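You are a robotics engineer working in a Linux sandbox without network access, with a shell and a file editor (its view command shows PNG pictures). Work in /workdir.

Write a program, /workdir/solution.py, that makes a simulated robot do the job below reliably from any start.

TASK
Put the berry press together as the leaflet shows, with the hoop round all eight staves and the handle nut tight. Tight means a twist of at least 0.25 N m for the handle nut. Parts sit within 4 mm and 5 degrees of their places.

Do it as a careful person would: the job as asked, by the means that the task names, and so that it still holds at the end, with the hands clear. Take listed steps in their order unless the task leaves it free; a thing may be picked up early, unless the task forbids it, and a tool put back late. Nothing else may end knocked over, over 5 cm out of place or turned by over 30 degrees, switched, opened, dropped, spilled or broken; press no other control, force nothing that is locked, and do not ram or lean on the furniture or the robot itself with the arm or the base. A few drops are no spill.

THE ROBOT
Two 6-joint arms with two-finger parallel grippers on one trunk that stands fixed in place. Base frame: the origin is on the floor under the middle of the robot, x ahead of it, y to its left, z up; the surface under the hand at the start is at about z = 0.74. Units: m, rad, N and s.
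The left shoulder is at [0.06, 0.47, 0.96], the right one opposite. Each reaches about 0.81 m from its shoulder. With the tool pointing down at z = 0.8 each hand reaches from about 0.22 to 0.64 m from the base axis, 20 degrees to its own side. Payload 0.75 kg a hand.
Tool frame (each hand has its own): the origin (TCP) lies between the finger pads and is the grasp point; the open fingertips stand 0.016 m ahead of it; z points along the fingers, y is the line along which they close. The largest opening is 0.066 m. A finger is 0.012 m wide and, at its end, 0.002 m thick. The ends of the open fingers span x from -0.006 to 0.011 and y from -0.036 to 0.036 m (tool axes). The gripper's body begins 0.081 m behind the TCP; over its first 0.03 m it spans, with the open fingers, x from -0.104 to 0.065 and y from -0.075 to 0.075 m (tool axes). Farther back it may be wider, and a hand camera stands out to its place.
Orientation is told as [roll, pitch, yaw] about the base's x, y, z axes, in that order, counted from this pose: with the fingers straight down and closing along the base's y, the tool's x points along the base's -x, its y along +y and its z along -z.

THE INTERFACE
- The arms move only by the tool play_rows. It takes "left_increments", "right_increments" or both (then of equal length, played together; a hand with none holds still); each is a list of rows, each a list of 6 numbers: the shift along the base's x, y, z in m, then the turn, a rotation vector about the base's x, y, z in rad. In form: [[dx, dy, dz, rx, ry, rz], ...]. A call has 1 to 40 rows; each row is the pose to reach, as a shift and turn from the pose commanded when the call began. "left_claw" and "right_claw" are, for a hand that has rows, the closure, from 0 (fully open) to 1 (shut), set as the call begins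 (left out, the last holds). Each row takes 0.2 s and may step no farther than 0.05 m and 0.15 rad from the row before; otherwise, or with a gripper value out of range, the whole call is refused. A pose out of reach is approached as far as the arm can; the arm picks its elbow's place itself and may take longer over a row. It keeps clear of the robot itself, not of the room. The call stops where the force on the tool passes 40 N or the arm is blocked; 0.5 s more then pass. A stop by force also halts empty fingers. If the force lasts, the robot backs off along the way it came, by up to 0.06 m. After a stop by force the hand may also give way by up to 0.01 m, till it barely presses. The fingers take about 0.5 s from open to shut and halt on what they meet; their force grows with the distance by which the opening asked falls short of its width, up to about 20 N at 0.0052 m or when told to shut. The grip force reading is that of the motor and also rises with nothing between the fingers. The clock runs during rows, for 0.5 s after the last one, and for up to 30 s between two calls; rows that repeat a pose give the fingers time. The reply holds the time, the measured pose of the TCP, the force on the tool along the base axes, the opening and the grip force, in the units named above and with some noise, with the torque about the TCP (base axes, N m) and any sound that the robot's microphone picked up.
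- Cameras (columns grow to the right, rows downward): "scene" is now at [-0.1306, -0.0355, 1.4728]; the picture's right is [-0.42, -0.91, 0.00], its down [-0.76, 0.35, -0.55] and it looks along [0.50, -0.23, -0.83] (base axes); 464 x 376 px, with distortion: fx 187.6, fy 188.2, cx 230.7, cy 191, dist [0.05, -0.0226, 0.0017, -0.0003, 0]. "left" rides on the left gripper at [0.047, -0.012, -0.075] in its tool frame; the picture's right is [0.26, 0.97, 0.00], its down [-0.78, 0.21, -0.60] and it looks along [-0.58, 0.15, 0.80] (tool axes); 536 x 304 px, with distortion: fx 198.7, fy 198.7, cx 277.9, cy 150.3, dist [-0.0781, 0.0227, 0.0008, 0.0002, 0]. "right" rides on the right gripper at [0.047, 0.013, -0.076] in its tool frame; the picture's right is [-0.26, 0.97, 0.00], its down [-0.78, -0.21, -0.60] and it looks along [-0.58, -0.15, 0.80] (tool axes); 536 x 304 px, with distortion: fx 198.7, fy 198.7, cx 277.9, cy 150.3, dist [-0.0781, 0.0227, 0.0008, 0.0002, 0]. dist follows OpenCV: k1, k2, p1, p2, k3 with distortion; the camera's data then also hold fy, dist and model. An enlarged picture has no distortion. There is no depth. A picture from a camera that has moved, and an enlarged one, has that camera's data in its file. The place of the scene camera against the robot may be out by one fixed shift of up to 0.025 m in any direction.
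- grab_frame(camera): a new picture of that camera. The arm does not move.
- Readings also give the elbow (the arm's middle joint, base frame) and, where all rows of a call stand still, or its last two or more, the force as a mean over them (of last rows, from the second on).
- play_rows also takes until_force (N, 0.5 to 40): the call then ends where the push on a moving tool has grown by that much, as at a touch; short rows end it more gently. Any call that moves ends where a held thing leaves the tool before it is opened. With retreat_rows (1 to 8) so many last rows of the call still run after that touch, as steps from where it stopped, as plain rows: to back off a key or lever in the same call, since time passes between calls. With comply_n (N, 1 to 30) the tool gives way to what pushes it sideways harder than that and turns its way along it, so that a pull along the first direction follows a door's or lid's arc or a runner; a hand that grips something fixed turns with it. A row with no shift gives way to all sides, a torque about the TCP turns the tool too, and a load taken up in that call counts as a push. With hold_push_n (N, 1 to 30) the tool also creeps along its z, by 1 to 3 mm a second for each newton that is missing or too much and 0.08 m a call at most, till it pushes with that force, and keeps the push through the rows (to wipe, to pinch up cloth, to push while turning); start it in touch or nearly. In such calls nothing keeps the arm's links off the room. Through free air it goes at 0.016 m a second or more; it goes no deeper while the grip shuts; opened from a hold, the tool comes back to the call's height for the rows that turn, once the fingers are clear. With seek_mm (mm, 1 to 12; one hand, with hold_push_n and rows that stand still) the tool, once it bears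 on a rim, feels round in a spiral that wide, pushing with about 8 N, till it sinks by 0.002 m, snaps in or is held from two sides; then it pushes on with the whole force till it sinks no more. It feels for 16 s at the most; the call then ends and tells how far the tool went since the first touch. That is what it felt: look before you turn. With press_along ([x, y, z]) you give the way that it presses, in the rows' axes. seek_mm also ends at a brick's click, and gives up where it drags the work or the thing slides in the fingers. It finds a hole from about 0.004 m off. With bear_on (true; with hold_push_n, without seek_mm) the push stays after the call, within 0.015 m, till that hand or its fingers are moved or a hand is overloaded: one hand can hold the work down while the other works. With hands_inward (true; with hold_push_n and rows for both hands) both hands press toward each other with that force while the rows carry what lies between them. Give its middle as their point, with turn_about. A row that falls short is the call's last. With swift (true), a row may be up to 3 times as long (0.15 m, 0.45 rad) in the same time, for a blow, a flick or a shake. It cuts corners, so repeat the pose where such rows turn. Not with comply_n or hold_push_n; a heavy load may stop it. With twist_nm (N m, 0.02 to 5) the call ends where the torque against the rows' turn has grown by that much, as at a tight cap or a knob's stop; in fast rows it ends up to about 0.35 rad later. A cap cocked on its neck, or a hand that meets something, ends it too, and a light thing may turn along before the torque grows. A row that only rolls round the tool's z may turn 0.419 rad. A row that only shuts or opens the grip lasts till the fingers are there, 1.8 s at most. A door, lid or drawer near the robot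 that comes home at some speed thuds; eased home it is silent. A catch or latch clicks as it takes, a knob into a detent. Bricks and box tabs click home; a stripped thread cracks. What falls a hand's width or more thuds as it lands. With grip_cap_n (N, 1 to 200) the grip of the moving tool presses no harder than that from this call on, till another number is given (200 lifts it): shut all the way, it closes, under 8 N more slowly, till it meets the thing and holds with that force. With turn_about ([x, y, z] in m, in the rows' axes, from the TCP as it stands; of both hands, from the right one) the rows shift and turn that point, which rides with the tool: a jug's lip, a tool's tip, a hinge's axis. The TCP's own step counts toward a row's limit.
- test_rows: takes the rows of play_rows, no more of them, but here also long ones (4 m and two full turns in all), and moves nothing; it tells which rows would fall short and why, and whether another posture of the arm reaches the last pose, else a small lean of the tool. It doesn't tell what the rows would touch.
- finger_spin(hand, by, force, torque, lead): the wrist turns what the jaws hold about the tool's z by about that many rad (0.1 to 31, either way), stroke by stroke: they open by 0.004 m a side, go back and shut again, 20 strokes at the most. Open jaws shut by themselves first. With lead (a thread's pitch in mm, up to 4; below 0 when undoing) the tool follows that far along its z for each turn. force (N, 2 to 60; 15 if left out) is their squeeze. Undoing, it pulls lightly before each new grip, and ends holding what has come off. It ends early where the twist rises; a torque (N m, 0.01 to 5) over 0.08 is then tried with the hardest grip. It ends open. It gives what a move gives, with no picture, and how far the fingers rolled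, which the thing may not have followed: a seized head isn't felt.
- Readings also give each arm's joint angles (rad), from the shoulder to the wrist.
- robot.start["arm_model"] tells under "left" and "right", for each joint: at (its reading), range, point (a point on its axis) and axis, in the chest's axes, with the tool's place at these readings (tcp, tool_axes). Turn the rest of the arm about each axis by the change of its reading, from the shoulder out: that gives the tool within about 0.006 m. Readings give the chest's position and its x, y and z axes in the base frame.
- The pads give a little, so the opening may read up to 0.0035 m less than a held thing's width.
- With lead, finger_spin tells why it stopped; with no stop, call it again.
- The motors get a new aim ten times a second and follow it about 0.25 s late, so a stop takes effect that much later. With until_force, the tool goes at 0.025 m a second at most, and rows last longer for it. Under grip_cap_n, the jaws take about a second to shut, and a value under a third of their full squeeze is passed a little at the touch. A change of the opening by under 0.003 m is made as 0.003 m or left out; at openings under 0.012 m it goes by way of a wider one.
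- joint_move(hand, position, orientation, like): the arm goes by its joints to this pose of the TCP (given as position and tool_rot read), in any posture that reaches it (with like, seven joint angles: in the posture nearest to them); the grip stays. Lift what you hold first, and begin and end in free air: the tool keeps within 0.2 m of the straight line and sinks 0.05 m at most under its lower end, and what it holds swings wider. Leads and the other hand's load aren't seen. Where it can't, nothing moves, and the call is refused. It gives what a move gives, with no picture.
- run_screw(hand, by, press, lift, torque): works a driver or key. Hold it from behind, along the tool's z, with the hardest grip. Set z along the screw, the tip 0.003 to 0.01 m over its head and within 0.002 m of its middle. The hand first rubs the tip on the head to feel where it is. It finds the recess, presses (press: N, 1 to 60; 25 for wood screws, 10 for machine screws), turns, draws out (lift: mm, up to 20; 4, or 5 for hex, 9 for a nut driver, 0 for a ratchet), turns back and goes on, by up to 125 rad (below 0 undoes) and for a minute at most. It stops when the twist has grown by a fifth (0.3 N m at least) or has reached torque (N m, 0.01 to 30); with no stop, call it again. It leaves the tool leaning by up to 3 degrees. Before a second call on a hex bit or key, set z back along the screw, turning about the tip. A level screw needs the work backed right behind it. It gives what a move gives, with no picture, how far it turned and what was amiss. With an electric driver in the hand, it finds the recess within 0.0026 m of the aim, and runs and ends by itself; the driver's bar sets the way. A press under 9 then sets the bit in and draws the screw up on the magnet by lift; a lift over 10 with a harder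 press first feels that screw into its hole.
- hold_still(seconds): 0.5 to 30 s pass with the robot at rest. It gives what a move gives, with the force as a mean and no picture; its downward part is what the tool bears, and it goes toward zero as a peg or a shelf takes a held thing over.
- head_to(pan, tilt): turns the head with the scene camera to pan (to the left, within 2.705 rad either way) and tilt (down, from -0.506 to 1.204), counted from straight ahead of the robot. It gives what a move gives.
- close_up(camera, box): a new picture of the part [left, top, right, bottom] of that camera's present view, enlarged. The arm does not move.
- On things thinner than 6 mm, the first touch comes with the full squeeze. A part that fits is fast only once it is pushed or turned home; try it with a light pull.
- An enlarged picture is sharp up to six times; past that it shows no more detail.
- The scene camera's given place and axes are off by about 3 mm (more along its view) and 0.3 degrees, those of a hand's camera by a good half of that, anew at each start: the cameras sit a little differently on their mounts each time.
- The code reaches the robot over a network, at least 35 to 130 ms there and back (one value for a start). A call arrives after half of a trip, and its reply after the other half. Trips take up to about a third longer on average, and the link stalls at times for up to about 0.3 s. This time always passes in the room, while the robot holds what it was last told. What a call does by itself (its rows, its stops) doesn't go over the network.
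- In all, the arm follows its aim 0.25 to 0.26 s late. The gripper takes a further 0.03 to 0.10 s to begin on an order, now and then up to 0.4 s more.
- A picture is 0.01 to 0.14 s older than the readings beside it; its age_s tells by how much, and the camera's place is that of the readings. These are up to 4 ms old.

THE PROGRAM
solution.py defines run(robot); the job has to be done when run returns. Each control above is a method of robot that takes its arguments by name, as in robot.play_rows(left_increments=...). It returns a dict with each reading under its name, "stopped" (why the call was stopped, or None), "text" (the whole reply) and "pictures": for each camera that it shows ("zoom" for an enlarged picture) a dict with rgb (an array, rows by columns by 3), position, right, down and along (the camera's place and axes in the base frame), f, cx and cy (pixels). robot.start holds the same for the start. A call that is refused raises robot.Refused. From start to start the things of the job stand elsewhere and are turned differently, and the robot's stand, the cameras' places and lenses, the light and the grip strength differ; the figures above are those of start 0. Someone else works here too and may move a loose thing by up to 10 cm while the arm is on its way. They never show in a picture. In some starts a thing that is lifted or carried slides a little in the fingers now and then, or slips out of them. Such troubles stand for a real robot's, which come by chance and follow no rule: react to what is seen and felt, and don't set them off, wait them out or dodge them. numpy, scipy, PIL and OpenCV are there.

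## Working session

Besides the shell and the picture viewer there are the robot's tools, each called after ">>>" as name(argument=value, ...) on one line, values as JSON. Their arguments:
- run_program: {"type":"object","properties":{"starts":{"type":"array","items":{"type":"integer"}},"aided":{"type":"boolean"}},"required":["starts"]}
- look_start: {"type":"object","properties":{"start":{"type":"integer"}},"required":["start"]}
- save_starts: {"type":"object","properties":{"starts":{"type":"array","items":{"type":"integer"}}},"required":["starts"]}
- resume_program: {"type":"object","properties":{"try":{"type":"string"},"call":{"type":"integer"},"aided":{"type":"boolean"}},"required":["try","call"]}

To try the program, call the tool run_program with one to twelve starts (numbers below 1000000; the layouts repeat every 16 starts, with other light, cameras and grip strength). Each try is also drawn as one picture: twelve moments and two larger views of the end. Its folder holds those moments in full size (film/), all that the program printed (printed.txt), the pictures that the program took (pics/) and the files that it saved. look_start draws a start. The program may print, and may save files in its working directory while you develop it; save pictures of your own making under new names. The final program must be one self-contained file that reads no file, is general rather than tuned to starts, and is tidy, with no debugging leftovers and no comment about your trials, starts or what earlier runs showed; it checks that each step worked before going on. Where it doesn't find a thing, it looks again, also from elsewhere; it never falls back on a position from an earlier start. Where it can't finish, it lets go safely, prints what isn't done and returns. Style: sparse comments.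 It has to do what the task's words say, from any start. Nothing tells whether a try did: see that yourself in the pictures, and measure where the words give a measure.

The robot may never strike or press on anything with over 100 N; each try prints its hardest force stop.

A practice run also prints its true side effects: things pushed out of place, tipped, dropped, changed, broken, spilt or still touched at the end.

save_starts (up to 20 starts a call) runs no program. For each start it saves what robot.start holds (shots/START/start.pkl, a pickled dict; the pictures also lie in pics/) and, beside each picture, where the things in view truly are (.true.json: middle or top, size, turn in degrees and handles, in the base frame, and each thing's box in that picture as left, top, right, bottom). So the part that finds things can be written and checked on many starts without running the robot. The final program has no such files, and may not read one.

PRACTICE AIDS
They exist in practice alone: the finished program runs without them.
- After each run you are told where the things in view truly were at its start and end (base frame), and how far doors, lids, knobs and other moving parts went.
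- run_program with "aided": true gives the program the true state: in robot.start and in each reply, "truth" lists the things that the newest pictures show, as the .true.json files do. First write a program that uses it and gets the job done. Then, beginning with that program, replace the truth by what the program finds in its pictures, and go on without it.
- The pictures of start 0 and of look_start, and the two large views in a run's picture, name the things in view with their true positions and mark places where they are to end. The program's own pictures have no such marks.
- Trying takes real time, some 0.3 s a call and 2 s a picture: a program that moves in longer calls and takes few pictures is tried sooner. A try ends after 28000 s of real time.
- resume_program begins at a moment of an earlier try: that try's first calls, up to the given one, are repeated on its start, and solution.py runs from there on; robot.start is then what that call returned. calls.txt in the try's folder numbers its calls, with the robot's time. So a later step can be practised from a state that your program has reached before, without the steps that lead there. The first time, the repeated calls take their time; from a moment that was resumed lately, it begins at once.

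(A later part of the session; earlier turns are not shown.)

```bash
cd /workdir; cat src/g_job.py
```

```text
# ---------------------------------------------------------------- the job

FLOOR, POCKET_TOP, NUT_HOME, SCREW_TOP = 35.5, 55, 193.5, 210
PITCH, KNOBS = 2 * MM, np.array([40.5, 0, 14.3]) * MM
TIGHT = 0.85  # N m as read at the wrist, whose friction accounts for up to half of it
STACK = [(SLEEVE, 70), (DISC, 28), (SPACER, 18), (SPACER, 18), (HEAD, 16), (RING, 8)]
ROUND_SEARCH = [(0, 0), (0, 0), (3, 0), (-3, 0), (0, 3), (0, -3), (4, 4), (-4, 4), (-4, -4), (4, -4)]
SEARCH = {STAVE: [(0, 0), (0, 2), (0, -2), (2, 0), (-2, 0), (0, 4), (0, -4), (2, 2), (-2, -2), (2, -2), (-2, 2), (0, 0)]}
SETTLES = {NUT: 2.5, DISC: 5, STAVE: 8}  # mm above its seat from which a part may be let go
SLIPS = sorted(itertools.product((0, 5.5, -4, 11), (0, 5, -5, 11, -11, 18, -18, 27, -27)), key=np.linalg.norm)
ELBOW_ROOM = Kind("room for a hand", Shape([drum(90, 0, 1)], step=0.05))


def leaflet_steps(base):
    """The leaflet's steps, each a kind and its seats."""

    def seat(z, mouth, top, yaw=0, out=0):
        return Site(base @ spin(Z, yaw * DEG) @ pose(np.array([out, 0, z]) * MM), mouth=(mouth - z) * MM, entry=(top + 20 - z) * MM)

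    levels = FLOOR + np.cumsum([0] + [height for _, height in STACK[:-1]])
    stack = [(kind, [seat(z, SCREW_TOP, SCREW_TOP)]) for (kind, _), z in zip(STACK, levels)]
    staves = [(STAVE, [seat(FLOOR, POCKET_TOP, POCKET_TOP, yaw, 58) for yaw in yaws]) for yaws in ((90, 45, 0, 315), (135, 180, 225, 270))]
    hoop = (HOOP, [seat(FLOOR + 80, FLOOR + 100, SCREW_TOP, 90)])
    return stack[:1] + staves + [hoop] + stack[1:] + [(NUT, [seat(SCREW_TOP - 4, SCREW_TOP, SCREW_TOP)])]


class Job:
    def __init__(self, robot):
        self.robot, self.head = robot, Head(robot)
        self.hands = [Hand(robot, name) for name in ("left", "right")]
        self.press, self.fixed, self.loose, self.placed = [], [], [], []
        self.area, self.steps, self.doubts, self.setbacks = np.zeros((0, 2)), [], [], []
        self.early_moves, self.twists, self.tight = 6, 0, False

    @property
    def things(self):
        return self.press + self.fixed + self.placed + self.loose

    @property
    def limbs(self):
        return [limb for hand in self.hands for limb in hand.limbs]

    # ------------------------------------------------------------ moving

    def travel(self, hand, goal, opening=None):
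        self.park(*(other for other in self.hands if other is not hand))
        self.drive(hand, goal, opening)

    def drive(self, hand, goal, opening=None):
        carried = hand_points(max(hand.gap, opening or 0))
        if hand.held:
            carried = np.vstack([carried, apply(hand.held.T, hand.held.kind.shape.points[::2])])
        hand.follow(route(hand, hand.q, goal, carried, Terrain(self.things)), opening)

    def park(self, *hands):
        for hand in hands:
            if np.abs(hand.q - hand.park).max() > 0.1:
                self.drive(hand, hand.park)

    # ------------------------------------------------------------ looking

    def get_bearings(self):
        """Finds the base, the leaflet and the parts, then has each hand look at the base from all round."""
        self.park(*self.hands)
        for _ in range(3):
            view = self.head.overview(self.limbs)
            seen = find_base(view)
            if seen is not None:
                break
        else:
            raise Trouble("the press's base is not to be seen")
        base = pose(np.r_[seen[:2, 3], TABLE], rot(Z * heading(seen)))
        self.head.correction = base @ inv(seen)
        view.T = self.head.correction @ view.T
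        self.press = press_at(base)
        self.fixed = [thing for thing in [find_leaflet(view, base)] if thing]
        self.note(discover(view, (RACK, PEG) + PARTS, self.things))
        self.calibration = Calibration(self.hands, base)
        for hand in self.hands:
            self.calibrate(hand)
        self.press = press_at(self.calibration.base)
        self.steps = leaflet_steps(self.calibration.base)
        self.search()

    def calibrate(self, hand):
        base = self.press[0]
        options = lookouts(hand, base.centre + Z * 0.03, (0.22, 0.45), Terrain(self.things), TABLE + 0.2)
        visited, good = [hand.q], 0
        while good < 7:
            if len(visited) > 14 or not len(options):
                raise Trouble(f"the {hand.name} hand cannot make out the base")
            apart = norm((options[:, None] - np.array(visited)) * [2, 2, 1.5, 1.2, 1.2, 0.7]).min(1)
            visited.append(options[(apart * np.exp(-0.08 * norm(options - hand.q))).argmax()])
            self.travel(hand, visited[-1])
            hand.grip(0.066)
            view = hand.look(corners_of(self.press), 20 if good else 60)
            fit, start = sight_base(view, base.T, self.loose if good > 2 else [])
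            if fit and fit.support > 0.68 and fit.seen > 200:
                self.calibration.add(hand, view, fit, start)
                good += 1

    def note(self, found):
        self.fixed += [t for t in found if t.kind not in PARTS]
        self.loose += [t for t in found if t.kind in PARTS]
        corners = corners_of(self.loose + self.press)[:, :2]
        self.area = np.vstack([self.area, corners, corners * [0, 1] + [self.press[0].T[0, 3] - 0.205, 0]])

    def sighted(self, view, thing, reaches):
        return settle(view, thing, [t for t in self.things if t is not thing], reaches, prior([6, 6, 2], [0.5, 0.5, 10]))

    def refit(self, view, thing, reaches):
        """Updates a loose thing from a view that bears it out; gives what the view shows."""
        seen = self.sighted(view, thing, reaches)
        if seen.score > 0.55 and seen.shown > 0.3:
            thing.T, thing.rise = seen.T, seen.rise
        return seen

    def survey(self):
        """Forgets the loose parts that are no longer where they were, and finds them anew."""
        self.park(*self.hands)
        view = self.head.overview(self.limbs)
        for thing in list(self.loose):
            seen = self.sighted(view, thing, (3, 2, 1.3, 0.8))
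            if seen.shown > 0.4 and (seen.score < 0.55 or norm(offset(seen.T, thing.T) * [1, 1, 1, 0, 0, 0.03]) > 6 * MM):
                self.loose.remove(thing)
        self.note(discover(view, PARTS, self.things))
        self.search()

    def search(self):
        """Looks over the table with the hands' cameras until all parts are known."""
        for y, x in itertools.product((0.3, 0.05, -0.2, -0.5, -0.8), (0.33, 0.58)):
            if all(sum(t.kind is kind for t in self.things) >= kind.count for kind in PARTS):
                return
            hand, target = self.hands[y < 0], np.array([x, y, TABLE])
            options = lookouts(hand, target, (0.3, 0.45), Terrain(self.things), TABLE + 0.22)
            if len(options):
                steep = (hand.tool_at(options) @ hand.mount)[:, 2, 3] - 0.03 * norm(options - hand.q)
                self.travel(hand, options[steep.argmax()], 0.066)
                self.note(discover(hand.look(target + drum(0.2, 0, 0.08)), PARTS, self.things))

    def sight_press(self, view, others=()):
        """The correction that takes the press to where a view has it."""
        belief = prior(1.2, 0.3, view.T, self.press[0].centre)
        fit = Fit([view], self.press + self.placed, belief, (3, 2, 1.3, 0.8), others=self.loose + list(others))
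        return fit.motion if fit.support > 0.5 and fit.seen > 40 else np.eye(4)

    def local_fix(self, hand):
        return self.sight_press(hand.look(corners_of(self.press)), [hand.load] if hand.held else [])

    def scene_of_press(self, others=()):
        view = self.head.look(corners_of(self.press + list(others)), self.limbs)
        view.T = inv(self.sight_press(view, others)) @ view.T
        return view

    def see_load(self, hand, *views):
        """Sees how the part lies in the fingers, allowing for a slip only where the pictures demand it."""
        views = [hand.look(corners_of([hand.load]), 18), *views]
        load, pads = hand.load, hand.tool @ pose(TIP / 2)
        down = pads[:3, 1] * pads[2, 1] - Z

        def fitted(T, reaches, shift, turn):
            belief = prior([shift, 0.7, shift], [0.6, turn, 0.8], pads, apply(T, load.kind.shape.centre)[0])
            fit = Fit(views, [Thing(load.kind, T)], belief, reaches, others=self.press + self.placed)
            return (fit.support * fit.seen + 4) / (fit.seen + 8) * (fit.seen > 0), fit.motion @ T, fit.seen

        support, T, seen = fitted(load.T, (2.5, 1.5, 1, 0.8), 1.2, 0.8)
        needed = support + np.clip(9 / (seen + 1), 0.06, 0.2)
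        for drop, turn in SLIPS:
            if support > (0.87 if abs(drop) + abs(turn) < 7 else 0.8):
                break
            slipped = fitted(pose(down * drop * MM) @ pads @ spin(Y, turn * DEG) @ inv(pads) @ load.T, (4, 2.5, 1.5, 1, 0.8), 2, 3)
            if slipped[0] > needed:
                needed, (support, T, _) = slipped[0] + 0.01, slipped
        if support > 0.45:
            hand.held.T = inv(hand.tool) @ T
        return support

    def check_load(self, hand, *views):
        name = hand.held.kind.name
        if hand.gap < EMPTY:
            raise Trouble(f"the {name} slipped out of the fingers")
        if not hand.grasp.fits(hand.gap) or self.see_load(hand, *views) <= 0.45:
            raise Trouble(f"the {name} does not lie in the fingers as it should")

    def look_at_work(self, hand):
        """Checks the load over the press from two sides; gives the correction of the press's place for this hand."""
        local, view = self.local_fix(hand), self.scene_of_press([hand.load])
        view.T = local @ view.T
        self.check_load(hand, view)
        return local

    def sits(self, view, thing):
        """Whether a view leaves room for the belief that a fitted part is in its seat."""
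        others = [t for t in self.press + self.placed if t is not thing]
        fit = Fit([view], [thing], prior(1.5, 2), (3, 2, 1.3, 0.8), others=others)
        least = 0.13 if thing.kind is SPACER else 0.4  # dark wood shows faintly against the shaded disc
        return fit.seen < 12 or fit.support > least and norm(fit.x[:3]) < 5 * MM

    def check_fitted(self, hand):
        """Sees that the part just let go has stayed in its seat."""
        thing, view = self.placed[-1], hand.look(corners_of(self.press + self.placed))
        view.T = inv(self.sight_press(view)) @ view.T
        if not self.sits(view, thing):
            self.park(hand)
            if not self.sits(self.scene_of_press(), thing):
                self.placed.pop()
                raise Trouble(f"the {thing.kind.name} did not stay in its seat")

    # ------------------------------------------------------------ picking and placing

    def pick(self, move):
        hand, grasp, thing, skew = move.arm, move.grasp, move.source.thing, move.source.skew
        turn = spin(Z, skew * DEG) @ move.turn
        on_part = turn @ grasp.T

        def opening():
            costs = room_to_take(hand, thing.T @ on_part, grasp, skew, Terrain([t for t in self.things if t is not thing]))
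            if np.isinf(costs).all():
                raise Trouble(f"there is no room for the fingers at the {thing.kind.name}")
            return grasp.wide(skew, list(SPARE)[costs.argmin()])

        self.travel(hand, hand.joints(backed(thing.T @ on_part, BACK[-1])), opening())
        hand.servo(backed(thing.T @ on_part, BACK[-1]), within=(3, 3, 3))
        view = hand.look(np.vstack([corners_of([thing]), thing.centre + circle(0.07, 0, 8)]))
        if self.refit(view, thing, (7, 5, 3, 2, 1.3, 0.8)).score < 0.55:
            self.loose.remove(thing)
            self.note(discover(view, PARTS, self.things))
            raise Trouble(f"the {thing.kind.name} is not where it was")
        for other in self.loose:
            if other is not thing and norm(other.centre - thing.centre) < 0.15:
                self.refit(view, other, (4, 2.5, 1.5, 1))
        near = backed(raised(thing.T, thing.rise) @ on_part, 0.025)
        hand.slide(near, opening=opening())
        hand.servo(near, within=(1.5, 1.5, 3))
        if self.refit(hand.look(corners_of([thing])), thing, (3, 2, 1.3, 0.8)).score < 0.3:
            raise Trouble(f"the {thing.kind.name} has been moved")
        T = raised(thing.T, thing.rise)
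        hand.take(raised(T @ on_part, -grasp.sink), grasp)
        self.loose.remove(thing)
        hand.held = Thing(thing.kind, grasp.closed_on(inv(hand.tool) @ T @ turn))
        hand.slide(raised(hand.tool, move.source.entry))
        self.check_load(hand)

    def best_turn(self, hand, sites):
        """Of the poses that the load may have at these sites, the easiest one to give it as it lies in the fingers."""
        places = np.array([site.T for site in sites])[:, None] @ spin(Z, SYMMETRY.get(hand.held.kind, ROUND))
        tools, terrain = raised(places @ inv(hand.held.T), 3 * MM), terrain_at(sites[0], hand.held.kind, self.things)
        costs = reach_cost(hand, tools, sites[0].entry, 0.12) + [[site.cost] for site in sites]
        best, least = None, np.inf
        for k in zip(*np.unravel_index(np.argsort(costs, axis=None), costs.shape)):
            if costs[k] >= least:
                break
            if (cost := costs[k] + room_cost(hand, tools[k], hand.grasp.loose, terrain, 0.5)) < least:
                best, least = k, cost
        if best is None:
            raise Trouble(f"the {hand.held.kind.name} cannot be set down as it is held")
        return sites[best[0]], places[best]

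    def carry(self, hand, site):
        """Brings the load over a site; gives the pose it is to have there, and that pose as this hand has it."""
        for _ in range(4):
            place, held = self.best_turn(hand, [site])[1], hand.held.T
            self.travel(hand, hand.joints(raised(place @ inv(held), site.entry)))
            if site.rest is None:
                local = self.look_at_work(hand)
            else:
                local = np.eye(4)
                self.check_load(hand)
            if norm(offset(hand.held.T, held)[3:]) < 4 * DEG:
                return place, local @ place
        raise Trouble(f"the {hand.held.kind.name} keeps turning in the fingers")

    def put_down(self, hand, site):
        aim = self.carry(hand, site)[1] @ inv(hand.held.T)
        hand.slide(raised(aim, 0.011))
        hand.servo(raised(aim, 0.009), hand.foot, (2, 2, 2))
        if site.lands is not None:
            hand.servo(aim, hand.foot, (2, 2, 2))
        elif hand.lower(aim, 0.007, 5) > 7 * MM:
            raise Trouble("something is in the way on the table")
        self.leave(hand, site)

    def leave(self, hand, site):
        thing = hand.let_go(hand.grasp.wide())
        self.loose.append(laid(thing.kind, thing.T if site.lands is None else site.lands, site.rest))

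    def insert(self, hand, site):
        """Tries the load at the mouth of its seat, a little to one side each time it is held up, then lowers it home.

        A stave goes to the outer wall of its pocket, which leaves the hoop more of its shoulder to rest on."""
< truncated lines 293-300 >
... kind is NUT or hand.feel(raised(aim, site.mouth - 0.012), hand.foot, 6, 0.012, 1) < 4 * MM
            if entered and self.lower_home(hand, pose(outward) @ seen, site.mouth):
                hand.let_go()
                return Thing(kind, pose(outward / 3) @ seat)
            hand.slide(raised(aim, site.entry))
        raise Trouble(f"the {kind.name} does not go in")

    def lower_home(self, hand, seat, mouth):
        """Tells whether to let go: the load is home, or it binds both ways and will slide home once it is free."""
        aim, settles = seat @ inv(hand.held.T), SETTLES.get(hand.held.kind, 14) * MM
        for _ in range(3):
            if hand.lower(aim, 0.004, 7) < settles:
                self.see_load(hand)
                if (hand.load.T - seat)[2, 3] < settles + 3 * MM:
                    break
            if hand.feel(raised(aim, mouth), hand.foot, 12) < 10 * MM:
                return False
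        return True

    def put_on_hoop(self, hand, site):
        """Lowers the hoop over the staves' tongues and lets it go once it is centred on their narrow shoulders."""
        def sighted_aim():
            """The mean of the sightings since the hoop last moved in the fingers."""
            aims.append(self.look_at_work(hand) @ seat @ inv(hand.held.T))
            apart = offset(np.array(aims) @ hand.held.T, aims[-1] @ hand.held.T)
            alike = norm(apart * [1, 1, 0.7, 0.07, 0.07, 0.07]) < 2.5 * MM
            return nudged(aims[-1] @ hand.held.T, apart[alike].mean(0)) @ inv(hand.held.T)

        for _ in range(4):
            seat, seen = self.carry(hand, site)
            aims = [seen @ inv(hand.held.T)]
            hand.slide(raised(aims[0], site.mouth + 0.012))
            aim = sighted_aim()
            hand.servo(raised(aim, site.mouth + 0.004), hand.foot, (0.7, 0.7, 1.8))
            hand.slide(raised(aim, site.mouth - 0.003), 0.015)
            past_tongue = pose(seat[:3, 0] * 2 * MM) @ aim
            hand.servo(raised(past_tongue, site.mouth - 0.005), hand.foot, (0.8, 0.8, 1.5))
            if hand.feel(raised(past_tongue, 0.006), hand.foot, 7, 0.012, 1) < 3 * MM and hand.ease_down(sighted_aim()):
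                hand.let_go(hand.grasp.width + 6 * MM)
                return Thing(HOOP, seat)
            hand.slide(raised(aim, site.entry))
        raise Trouble("the hoop does not go over the staves")

    # ------------------------------------------------------------ the nut

    def find_nut(self):
        """The nut's pose on the screw, and how far it still has to go down."""
        self.park(*self.hands)
        self.placed = [t for t in self.placed if t.kind is not NUT]
        home = raised(self.press[0].T, NUT_HOME * MM)
        view, tries = self.scene_of_press([Thing(NUT, raised(home, 6 * MM))]), []
        for height, yaw in itertools.product((1, 6, 11), ROUND[:12]):
            T = raised(home, height * MM) @ spin(Z, yaw)
            fit = Fit([view], [Thing(NUT, T)], prior([0.4, 0.4, 5], [0.3, 0.3, 10]), (4, 2.5, 1.5, 1, 0.7), others=self.press + self.placed)
            tries.append((fit.support, fit.motion @ T))
        support, T = max(tries, key=lambda t: t[0])
        if support < 0.45:
            raise Trouble("the handle nut is not to be seen on the screw")
        gap = (T - home)[2, 3]
        self.placed.append(Thing(NUT, pose(home[:3, 3] + Z * gap, rot(Z * heading(T)))))
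        return self.placed[-1].T, gap

    def crank(self, nut, angle):
        """Runs the nut down by pushing one of its knobs round with the shut fingertips."""
        turned = np.r_[np.arange(0, angle + 75 * DEG, 10 * DEG), angle + 75 * DEG, angle + 55 * DEG]
        tips = (nut @ spin(Z, np.pi / 2 - turned) @ np.r_[KNOBS, 1])[:, :3] - np.outer(turned / (2 * np.pi) * PITCH, Z)
        terrain, options = Terrain(self.fixed), []
        for hand, lean, flip in itertools.product(self.hands, LEANS, (1, -1)):
            inward = unit((hand.shoulder - nut[:3, 3]) * [1, 1, 0])
            tools = pose(tips) @ backed(Grasp(0, np.cross(Z, inward), 0 * X, inward, lean, flip).T, -0.009)
            lap = tools[:36:3]
            options.append(((reach_cost(hand, lap, 0.04) + room_cost(hand, lap, 0, terrain)).max() + lean / 30, hand, tools))
        cost, hand, tools = min(options, key=lambda option: option[0])
        if not np.isfinite(cost):
            raise Trouble("the handle is out of reach")
        self.travel(hand, hand.joints(raised(tools[0], 0.045)), 0)
        hand.servo(raised(tools[0], 0.025), within=(2, 2, 3))
        hand.approach(tools[0])
        hand.follow(hand.joints(tools[1:]))
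        hand.slide(raised(hand.tool, 0.04))

    def twist(self, nut):
        """Turns the nut by its hub as far as one grip allows; tells whether it came tight."""
        turned = np.arange(57) * 6 * DEG
        helix = pose(np.outer(-turned / (2 * np.pi) * PITCH, Z)) @ spin(Z, -turned)
        terrain, options = Terrain(self.fixed), []
        for hand, grasp, half in itertools.product(self.hands, GRASPS[NUT], HALF):
            tools = nut @ spin(Z, half) @ helix @ grasp.T
            costs = reach_cost(hand, tools, 0.0)
            smooth = np.r_[True, np.abs(np.diff(hand.joints(tools), axis=0)).max(1) < 0.3]
            n = np.cumprod(smooth & (costs < 9)).sum()
            # The jaws may slide round the hub until they meet the handle's bar.
            sure = (n - 1) * 6 * DEG - (np.arctan2(grasp.T[1, 1], grasp.T[0, 1]) % np.pi - 40 * DEG)
            if sure > 15 * DEG and np.isfinite(room_cost(hand, tools[:n:4], grasp.wide(), terrain)).all():
                cost = costs[:n].mean() + grasp.cost - 2.5 * np.log(sure) + 1.5 * self.doubts.count((hand, grasp))
                options.append((cost, hand, grasp, tools[:n]))
        if not options:
            self.crank(nut, 30 * DEG)
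            return False
        _, hand, grasp, tools = min(options, key=lambda option: option[0])
        self.doubts.append((hand, grasp))
        self.travel(hand, hand.joints(backed(tools[0], BACK[-1])), grasp.wide())
        hand.slide(backed(tools[0], 0.025))
        tools = self.local_fix(hand) @ tools
        hand.servo(backed(tools[0], 0.025), within=(1.5, 1.5, 3))
        hand.take(tools[0], grasp)
        path, torque, gingerly = hand.joints(tools @ inv(tools[0]) @ hand.tool)[1:], 0.0, False
        while len(path) and torque < TIGHT:
            if gingerly:
                hand.play(path[:1], pressing=True)
                path = path[1:]
            else:
                gingerly = hand.play(path[:12], twist_nm=0.3)
                path = path[norm(path - hand.q).argmin() + 1 if gingerly else 12:]
            torque = hand.reply[hand.name + "_torque"][2]
            gingerly = gingerly or torque > 0.35
        hand.let_go()
        return torque >= TIGHT

    def tighten(self):
        self.twists += 1
        nut, gap = self.find_nut()
        if gap > 1.5 * MM:
            self.crank(nut, (gap - 0.3 * MM) / PITCH * 2 * np.pi)
        else:
            self.tight = self.twist(nut)

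    # ------------------------------------------------------------ deciding

    def difficulty(self, kind, sites, things):
        return plan(self.hands, kind, sites, sites, things)[0] / 2

    def built_before(self, kind):
        """The parts still to be fitted that may stand on the press by the time one of this kind has its turn."""
        last = max(k for k, step in enumerate(self.steps) if step[0] is kind)
        return [Thing(k, seat.T) for k, seats in self.steps[:last + (kind is STAVE)] for seat in seats]

    def seats_for(self, kind):
        """The seats to fill next: the hardest one first, where its neighbours would get in the way."""
        seats = next(seats for k, seats in self.steps if k is kind and seats)
        if kind is NUT:
            return [Site(seats[0].T @ turn, mouth=seats[0].mouth, entry=seats[0].entry) for turn in spin(Z, ROUND[:12])]
        if len(seats) > 1:
            built = self.press + self.placed
            costs = [self.difficulty(kind, [seat], built + [Thing(kind, s.T) for s in seats if s is not seat]) for seat in seats]
            if max(costs) > 2.5:
                return [seats[np.argmax(costs)]]
        return list(seats)

    def best_move(self, candidates, seats, things):
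        kind, sources = candidates[0].kind, [site for thing in candidates for site in sites_of(thing)]
        cost, move = plan(self.hands, kind, sources, seats, things, doubts=self.doubts)
        if cost > REGRASP + 1.5:
            spots = free_spots(kind, {0} | {t.rest for t in candidates if t.rest}, things, self.area, self.hands)
            cost, move = plan(self.hands, kind, sources, seats, things, spots, doubts=self.doubts)
        return cost, move

    def aside(self, thing, avoid=()):
        """A move to a spot from which the thing can be fetched when its turn comes."""
        kind = thing.kind
        later = self.built_before(kind) + [Thing(ELBOW_ROOM, pose(t.centre * [1, 1, 0] + Z * TABLE)) for t in avoid]
        spots = free_spots(kind, {0, thing.rest or 0}, self.things + later, self.area, self.hands)
        if spots and any(k is kind and seats for k, seats in self.steps):
            seats = [Site(seat.T, entry=seat.entry) for k, seats in self.steps if k is kind for seat in seats] if kind is STAVE else self.seats_for(kind)
            return plan(self.hands, kind, sites_of(thing), seats, self.things, spots, later, self.doubts)[1]

    def clearing_move(self, candidates):
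        """A move that takes away a part that keeps the hands from one of these."""
        def freed(pair):
            return self.difficulty(pair[0].kind, sites_of(pair[0]), [t for t in self.things if t is not pair[1]]), norm(pair[0].centre - pair[1].centre)

        pairs = [(t, o) for t in candidates for o in self.loose if o is not t and norm(o.centre - t.centre) < 0.2]
        for thing, other in sorted(pairs, key=freed)[:4]:
            move = self.aside(other, [thing])
            if move:
                return move

    def early_move(self):
        """A move that fetches a part while the press does not yet bar the way to it."""
        for thing in self.loose:
            sites, fixed = sites_of(thing), self.press + self.fixed + self.placed
            later = self.difficulty(thing.kind, sites, fixed + self.built_before(thing.kind))
            if later > 6 and self.difficulty(thing.kind, sites, fixed) < later - 3:
                move = self.aside(thing) or self.clearing_move([thing])
                if move:
                    return move

    def next_move(self, kind):
        candidates, seats = [t for t in self.loose if t.kind is kind], self.seats_for(kind)
        if not candidates:
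            raise Trouble(f"no {kind.name} is to be seen")
        if kind is HEAD and all(t.rest for t in candidates):
            spots = free_spots(kind, [0], self.things, self.area, self.hands)
            seats = on_edge(sorted(spots, key=lambda spot: norm(spot.T[:3, 3] - candidates[0].centre))[:12], 28 * MM)
        cost, move = self.best_move(candidates, seats, self.things)
        if cost > 16:
            clear = [t for t in self.things if t not in self.loose]
            if self.best_move(candidates, seats, clear)[0] < cost - 4:
                move = self.clearing_move(candidates) or move
        if move is None:
            raise Trouble(f"no {kind.name} is within reach")
        return move

    # ------------------------------------------------------------ going on

    def advance(self):
        """Makes the next move of the leaflet's first step that is not yet done."""
        if any(t.kind is NUT for t in self.loose):
            self.steps[-1] = leaflet_steps(self.press[0].T)[-1]
        kind, seats = next((step for step in self.steps if step[1]), (None, None))
        if kind is None:
            return self.tighten()
        move = self.early_move() if kind is STAVE and self.early_moves else None
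        self.early_moves = self.early_moves - 1 if move else self.early_moves * (kind is not STAVE)
        move = move or self.next_move(kind)
        self.doubts.append((move.arm, move.grasp))
        self.pick(move)
        if move.target.rest is not None:
            self.put_down(move.arm, move.target)
        else:
            self.placed.append((self.put_on_hoop if kind is HOOP else self.insert)(move.arm, move.target))
            self.check_fitted(move.arm)
            seats.remove(move.target if move.target in seats else seats[0])
            self.setbacks.clear()
        self.doubts.pop()

    def put_back(self, hand):
        """Sets the load down on a free spot by feel; just as it hangs, if it cannot be given a way to rest."""
        kind, hanging = hand.held.kind, pose(R=DOWN) @ hand.held.T
        spots = free_spots(kind, range(len(kind.rests)), self.things, self.area, [hand])
        if not spots:
            raise Trouble("there is no room on the table")
        height = TABLE + max(TIP[2], -apply(hanging, kind.shape.corners)[:, 2].min())
        spots += [Site(pose([*spot.T[:2, 3], height]) @ spin(Z, yaw) @ hanging, 0, cost=8) for yaw, spot in enumerate(spots)]
        for spot in spots:
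            spot.cost += 1.5 * spot.rest + 4 * norm(spot.T[:3, 3] - self.press[0].centre)
        spot, place = self.best_turn(hand, spots)
        self.travel(hand, hand.joints(raised(place @ inv(hand.held.T), 0.04)))
        hand.lower(place @ inv(hand.held.T), 0.012, 5)
        self.leave(hand, spot)

    def free_hands(self):
        reply = self.robot.hold_still(seconds=0.5)
        for hand in self.hands:
            hand.read(reply)
            if hand.held and hand.gap > EMPTY:
                self.put_back(hand)
            elif np.abs(hand.q - hand.park).max() > 0.1:
                hand.held = None
                hand.withdraw()
        self.park(*self.hands)

    def undone(self):
        if not self.steps:
            return ["nothing has been fitted"]
        return [f"{len(seats)} x {kind.name} not fitted" for kind, seats in self.steps if seats] + ["the handle nut is not tight"] * (not self.tight)


def run(robot):
    job, tidy = Job(robot), True
    for _ in range(90):
        if job.tight or job.twists > 15 or len(job.setbacks) > 9:
            break
        try:
            if not tidy:
                job.free_hands()
                if job.steps:
                    job.survey()
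                tidy = True
            job.advance() if job.steps else job.get_bearings()
        except Exception as setback:
            job.setbacks.append(setback)
            tidy = False
    try:
        job.free_hands()
    except Exception as setback:
        print(f"The hands could not be taken clear: {setback}.")
    if job.undone():
        print(f"Not done: {'; '.join(job.undone())}." + "".join(f" Last setback: {s}." for s in job.setbacks[-1:]))
    else:
        print("The press is together and its handle nut is tight.")
```

```bash
cd /workdir; cat src/f_hand.py; sed -n 288,304p src/g_job.py
```

```text
# ---------------------------------------------------------------- the hands and their cameras

EMPTY = 2 * MM


def camera_pose(picture):
    axes = np.array([picture[k] for k in ("right", "down", "along")]).T
    return pose(picture["position"], Rotation.from_matrix(axes).as_matrix())


def pixels_of(lens, T, points):
    local = apply(inv(T), points)
    return local[:, :2] / local[:, 2:].clip(0.01) * lens["f"] + [lens["cx"], lens["cy"]]


def close_up(robot, camera, pixels, margin):
    size = np.array(robot.start["pictures"][camera]["rgb"].shape[1::-1])
    low, high = (pixels.min(0) - margin).clip(0, size), (pixels.max(0) + margin).clip(0, size)
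    half = size / 2 * np.clip(((high - low) / size).max(), 1 / 6, 1)
    middle = ((low + high) / 2).clip(half, size - half)
    return robot.close_up(camera=camera, box=np.r_[middle - half, middle + half].clip(0).tolist())["pictures"]["zoom"]


def corners_of(things):
    return np.vstack([apply(t.T, t.kind.shape.corners) for t in things])


class Hand(Arm):
    def __init__(self, robot, name):
        super().__init__(name)
        self.robot, self.lens = robot, robot.start["pictures"][name]
        self.slack, self.tint, self.held, self.grasp = np.zeros(6), None, None, None
        self.read(robot.start)
        self.given_mount = self.mount = inv(self.forward(self.q)) @ camera_pose(self.lens)

    def read(self, reply):
        turn = Rotation.from_euler("xyz", reply[self.name + "_tool_rot"]).as_matrix()
        self.q = self.inverse(pose(reply[self.name + "_position"], turn @ DOWN))
        self.gap, self.reply, self.settled = reply[self.name + "_finger_gap"], reply, False

    @property
    def tool(self):
        return self.tool_at(self.q)

    @property
    def load(self):
        return Thing(self.held.kind, self.tool @ self.held.T)

    @property
    def foot(self):
        return self.held.T[:3, 3]

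    @property
    def fingers(self):
        return [Thing(kind, self.tool @ pose(Y * side * self.gap / 2)) for kind, side in zip(FINGERS, (1, -1))]

    @property
    def limbs(self):
        return self.fingers + [Thing(GRIPPER, self.tool), Thing(FOREARM, pose(self.shift) @ self.links(self.q + self.bias)[0])]

    def play(self, path, opening=None, pressing=False, midway=False, **options):
        """Follows postures, one a row, aiming past them by the joints' play; tells why it stopped, if it did.

        While pressing, what the arm falls short by is kept as a push; the next plain move takes it back."""
        start, aims = self.q, [self.q + self.slack]
        slack = self.slack if pressing else self.slack.clip(-1.3 * PLAY, 1.3 * PLAY)
        for before, goal in itertools.pairwise([start, *path]):
            slack = slack + np.clip(3 * (goal - before), np.minimum(0, -0.9 * PLAY - slack), np.maximum(0, 0.9 * PLAY - slack))
            for n in itertools.count(2):
                T = self.forward(between := np.linspace(aims[-1], goal + slack, n))
                if (norm(offset(T[1:], T[:-1]).reshape(-1, 2, 3)) < [0.048, 0.145]).all():
                    break
            aims += list(between[1:])
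        if len(aims) > 41 or np.min(path, axis=0)[2] < min(0.33, start[2] - 0.01):
            raise Trouble(f"the {self.name} arm cannot reach there")
        if opening is not None:
            options[self.name + "_claw"] = float(np.clip(1 - opening / 0.066, 0, 1))
        rows = offset(self.forward(np.array(aims[1:])), self.forward(aims[0]))
        self.read(self.robot.play_rows(**{self.name + "_increments": rows.tolist()}, **options))
        moved = self.q - start
        if self.reply["stopped"]:
            self.slack = self.slack * ("until_force" in options)
        elif not midway and np.abs(path[-1] - start).max() > (0.15 if pressing else 0.06):
            self.slack = slack
        elif pressing or midway:
            self.slack = aims[-1] - self.q
        else:
            self.slack = np.clip(aims[-1] - self.q, -1.3 * PLAY, 1.3 * PLAY)
            self.slack += 0.6 * ramp(np.abs(moved), 0.0015, 0.006) * (np.sign(moved) * PLAY - self.slack)
        return self.reply["stopped"]

    def follow(self, path, opening=None):
        parts = np.array_split(np.vstack([path, path[-1:]]), len(path) // 28 + 1)
        for part in parts:
            if self.play(part, opening, midway=part is not parts[-1]):
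                raise Trouble(f"the {self.name} arm was stopped on its way: {self.reply['stopped']}")
            if norm(offset(self.tool, self.tool_at(part[-1]))[:3]) > 0.04:
                raise Trouble(f"the {self.name} arm fell short")

    def slide(self, T, speed=0.05, **options):
        """Moves the tool in a straight line."""
        step = offset(T, self.tool)
        n = min(30, int(max(norm(step[:3]) / speed / 0.2, norm(step[3:]) / 0.1)) + 1)
        return self.play(self.joints(nudged(self.tool, np.outer(np.arange(1, n + 1) / n, step))), **options)

    def miss(self, T, point):
        return (apply(self.tool, point) - apply(T, point))[0]

    def servo(self, T, point=TIP, within=(0.7, 0.7, 1.0)):
        """Corrects the tool until a point that rides with it lies within so many mm of its place, asking less with each try."""
        for lenience in 1 + (np.arange(10) / 5) ** 2:
            if max(norm(self.miss(T, point) / within) / MM, norm(offset(self.tool, T)[3:]) / (0.9 * DEG)) < lenience or self.play([self.joints(T)]):
                return

    def approach(self, T):
        """Covers the last stretch to a pose in short steps, unless the fingers are held back twice running."""
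        way, held_back = unit(-self.miss(T, TIP)), 0
        while (left := -self.miss(T, TIP) @ way) > 3 * MM:
            rest = max(0, left - 8 * MM)
            stopped = self.slide(pose(-way * rest) @ T, pressing=True)
            held_back = (held_back + left - rest) * (-self.miss(T, TIP) @ way > left - 1.5 * MM)
            if stopped or held_back > 12 * MM:
                raise Trouble("the fingers met something on their way")

    def feel(self, T, point, force, speed=0.025, patience=2):
        """Goes toward a pose until it is there or is held back; tells how far the point still has to go."""
        way = unit(-self.miss(T, point))

        def left():
            return -self.miss(T, point) @ way

        def gives():
            """A short plain push, which takes up the joints' friction: that would pass for a touch."""
            before = left()
            self.slide(pose(-way * max(0, before - 3 * MM)) @ T, pressing=True)
            return before - left() > 1.3 * MM

        gives()
        for _ in range(25):
            before = left()
            if before < 2 * MM or not self.slide(T, speed, until_force=force, pressing=True) and left() < 3 * MM:
                break
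            if before - left() < 4 * MM < left() + 2 * MM and not any(gives() for _ in range(patience)):
                break
        return left()

    def grip(self, opening):
        self.play([self.q] * 3, opening)

    def take(self, T, grasp):
        self.approach(T)
        self.servo(T, within=(1, 1, 1.2))
        self.grip(0)
        if not grasp.fits(self.gap):
            raise Trouble("the fingers missed their grip")
        self.grasp = grasp

    def lower(self, aim, beyond, force):
        """Lowers the load until it bears on something; tells how far above its aim it is."""
        self.feel(raised(aim, -beyond), self.foot, force)
        return self.miss(aim, self.foot)[2]

    def ease_down(self, aim):
        """Brings the load to its aim from just above, starting over rather than dragging it; tells whether it got there."""
        for lenience in 1 + (np.arange(14) / 11) ** 2:
            self.servo(raised(aim, 5 * MM), self.foot, (0.7, 0.7, 1.5))
            for height in (2.5, 0.8, 0.8, 0.8):
                self.slide(raised(aim, height * MM))
                miss = self.miss(aim, self.foot) / MM
                if miss[2] < 3 and norm(miss[:2]) > 0.7 * lenience:
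                    break
                if miss[2] < 1.8:
                    return True
        return False

    def let_go(self, opening=None):
        thing, self.held = self.held and self.load, None
        self.grip(opening or self.grasp.loose)
        self.slide(backed(self.tool, BACK[-1]))
        return thing

    def withdraw(self):
        """Loosens the fingers and backs them away from whatever they are near."""
        self.grip(min(0.066, self.gap + 6 * MM))
        for away in (backed(self.tool, 0.04), raised(self.tool, 0.04)):
            if np.isfinite(self.strain(self.joints(away), 0.15)):
                return self.slide(away)

    def look(self, points, margin=14):
        if not self.settled:
            self.read(self.robot.hold_still(seconds=0.5))
            self.settled = True
        picture = close_up(self.robot, self.name, pixels_of(self.lens, self.tool @ self.mount, points), margin)
        view = View(picture["rgb"], self.tool @ self.mount, picture["f"], (picture["cx"], picture["cy"]), self.fingers, self.tint)
        self.tint = view.tint if self.tint is None else self.tint
        return view


class Head:
    """The scene camera, turned to the table."""

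    def __init__(self, robot):
        robot.head_to(pan=-0.2, tilt=0.92)
        self.robot, self.lens = robot, robot.grab_frame(camera="scene")["pictures"]["scene"]
        self.correction, self.tint = np.eye(4), None

    def overview(self, blockers):
        grid = np.mgrid[ZONE[0, 0]:ZONE[1, 0]:20j, ZONE[0, 1]:ZONE[1, 1]:40j, TABLE:TABLE + 0.06:2j].reshape(3, -1).T
        pixels = pixels_of(self.lens, camera_pose(self.lens), grid)
        tile = np.array(self.lens["rgb"].shape[1::-1]) / 5.9
        cells, counts = np.unique((pixels - pixels.min(0)) // tile, axis=0, return_counts=True)
        boxes = [pixels] + [pixels.min(0) + tile * [cell, cell + 1] for cell in cells[counts > 12]]
        pictures = [close_up(self.robot, "scene", corners, 4) for corners in boxes]
        rgb, f, centre = mosaic(pictures)
        view = View(rgb, self.correction @ camera_pose(pictures[0]), f, centre, blockers)
        self.tint = view.tint
        return view

    def look(self, points, blockers, margin=6):
        picture = close_up(self.robot, "scene", pixels_of(self.lens, self.correction @ camera_pose(self.lens), points), margin)
        return View(picture["rgb"], self.correction @ camera_pose(picture), picture["f"], (picture["cx"], picture["cy"]), blockers, self.tint)


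class Calibration:
    """Finds the arms' joint errors, the cameras' mounts and the scene's shift from sightings of the base."""

    SPREAD = np.r_[np.array([20, 20, 8]) * MM, 0.5 * DEG, np.tile(np.r_[[2.5 * DEG] * 6, [1.5 * MM] * 3, [0.2 * DEG] * 3], 2)]

    def __init__(self, hands, base):
        self.hands, self.surveyed, self.x = hands, base, np.zeros(len(self.SPREAD))
        self.sightings = {hand: [] for hand in hands}

    def add(self, hand, view, fit, base):
        noise = inv(fit.info + prior(50, 10)) + inv(prior(0.4, 0.12, view.T, fit.pivot))
        middle = inv(base) @ pose(fit.pivot)
        self.sightings[hand].append((hand.q, inv(view.T) @ fit.motion @ pose(fit.pivot), middle, np.linalg.cholesky(inv(noise)).T))
        self.x = least_squares(self.misfit, self.x, loss="soft_l1", f_scale=2.5, max_nfev=12).x
        self.misfit(self.x)

    def misfit(self, x):
        errors = x * self.SPREAD
        self.base, misfits = self.surveyed @ spin(Z, errors[3]), [x]
        for hand, own in zip(self.hands, errors[4:].reshape(2, 12)):
            hand.shift, hand.bias, hand.mount = errors[:3], own[:6], nudged(hand.given_mount, own[6:])
            if self.sightings[hand]:
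                q, seen, middle, weight = map(np.array, zip(*self.sightings[hand]))
                misfits.append((weight @ offset(hand.tool_at(q) @ hand.mount @ seen, self.base @ middle)[..., None]).ravel())
        return np.concatenate(misfits)


def sight_base(view, base, others):
    """Fits the base in a view whose own pose may be far out; gives the fit and the pose it started from."""
    red = cv2.morphologyEx((view.colour("red") > 0.5).astype(np.uint8), cv2.MORPH_CLOSE, np.ones((5, 5)))
    labels = cv2.connectedComponents(red)[1]
    if not labels.any():
        return None, base
    patch = ndimage.binary_fill_holes(labels == np.bincount(labels[labels > 0]).argmax())
    tries, random = [], np.random.default_rng(0)
    for k in range(12):
        T = base @ pose(R=rot(random.normal(0, [2.5, 2.5, 4]) * DEG * (k > 0)))
        for _ in range(3 * (k != 1)):
            shown = view.mask([Thing(BASE, T)]) > view.mask(view.blockers + others)
            if shown.any():
                middle = T[:3, 3] + Z * 0.04
                pixel = view.project(middle) + (np.argwhere(patch).mean(0) - np.argwhere(shown).mean(0))[::-1]
                depth = view.f / view.scale(middle) * np.clip(shown.sum() / patch.sum(), 0.8, 1.25) ** 0.5
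                T = pose(apply(view.T, np.r_[(pixel - view.centre) / view.f, 1] * depth)[0] - middle) @ T
        for reaches in ((7, 5, 3.5, 2.5, 1.5), (3, 2, 1.3, 0.8)):
            start, fit = T, Fit([view], press_at(T), prior(10, 4), reaches, others=others)
            T = fit.motion @ T
        tries.append((fit, start))
        if fit.support > 0.8:
            break
    return max(tries, key=lambda t: t[0].support)


def lookouts(hand, target, distances, terrain, floor):
    """Postures from which a hand's camera has a point in clear view."""
    random = np.random.default_rng(0)
    n, to = 1500, target - hand.shoulder
    R = (spin(Z, np.arctan2(to[1], to[0]) + random.uniform(-1.2, 1.2, n)) @ spin(Y, random.uniform(-1.2, 0.2, n))
         @ pose(R=DOWN) @ spin(Z, random.uniform(-2.5, 2.5, n)))
    ahead = hand.mount[:3, 3] + np.outer(random.uniform(*distances, n), unit(np.array([-0.3, -5 * hand.mount[1, 3], 1])))
    q = hand.joints(pose(target) @ R @ pose(-ahead))
    q = q[hand.strain(q) < 1.5]
    points = hand.body(q, hand_points(0.066)[::3])
    roomy = np.min([terrain.clearance(points + shift * 0.03) for shift in (X, Y, -Y)], axis=0) >= 20
    return q[roomy & (points[..., 2].min(1) > floor)]

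    def insert(self, hand, site):
        """Tries the load at the mouth of its seat, a little to one side each time it is held up, then lowers it home.

        A stave goes to the outer wall of its pocket, which leaves the hoop more of its shoulder to rest on."""
        kind = hand.held.kind
        outward = site.T[:3, 0] * 1.8 * MM * (kind is STAVE)
        for aside in SEARCH.get(kind, ROUND_SEARCH):
            seat, seen = self.carry(hand, site)
            aim = seen @ pose(np.r_[aside, 0] * MM) @ inv(hand.held.T)
            hand.slide(raised(aim, site.mouth + 0.005))
            hand.servo(raised(aim, site.mouth + 0.003), hand.foot, (0.7, 0.7, 1.8))
            entered = kind is NUT or hand.feel(raised(aim, site.mouth - 0.012), hand.foot, 6, 0.012, 1) < 4 * MM
            if entered and self.lower_home(hand, pose(outward) @ seen, site.mouth):
                hand.let_go()
                return Thing(kind, pose(outward / 3) @ seat)
            hand.slide(raised(aim, site.entry))
```

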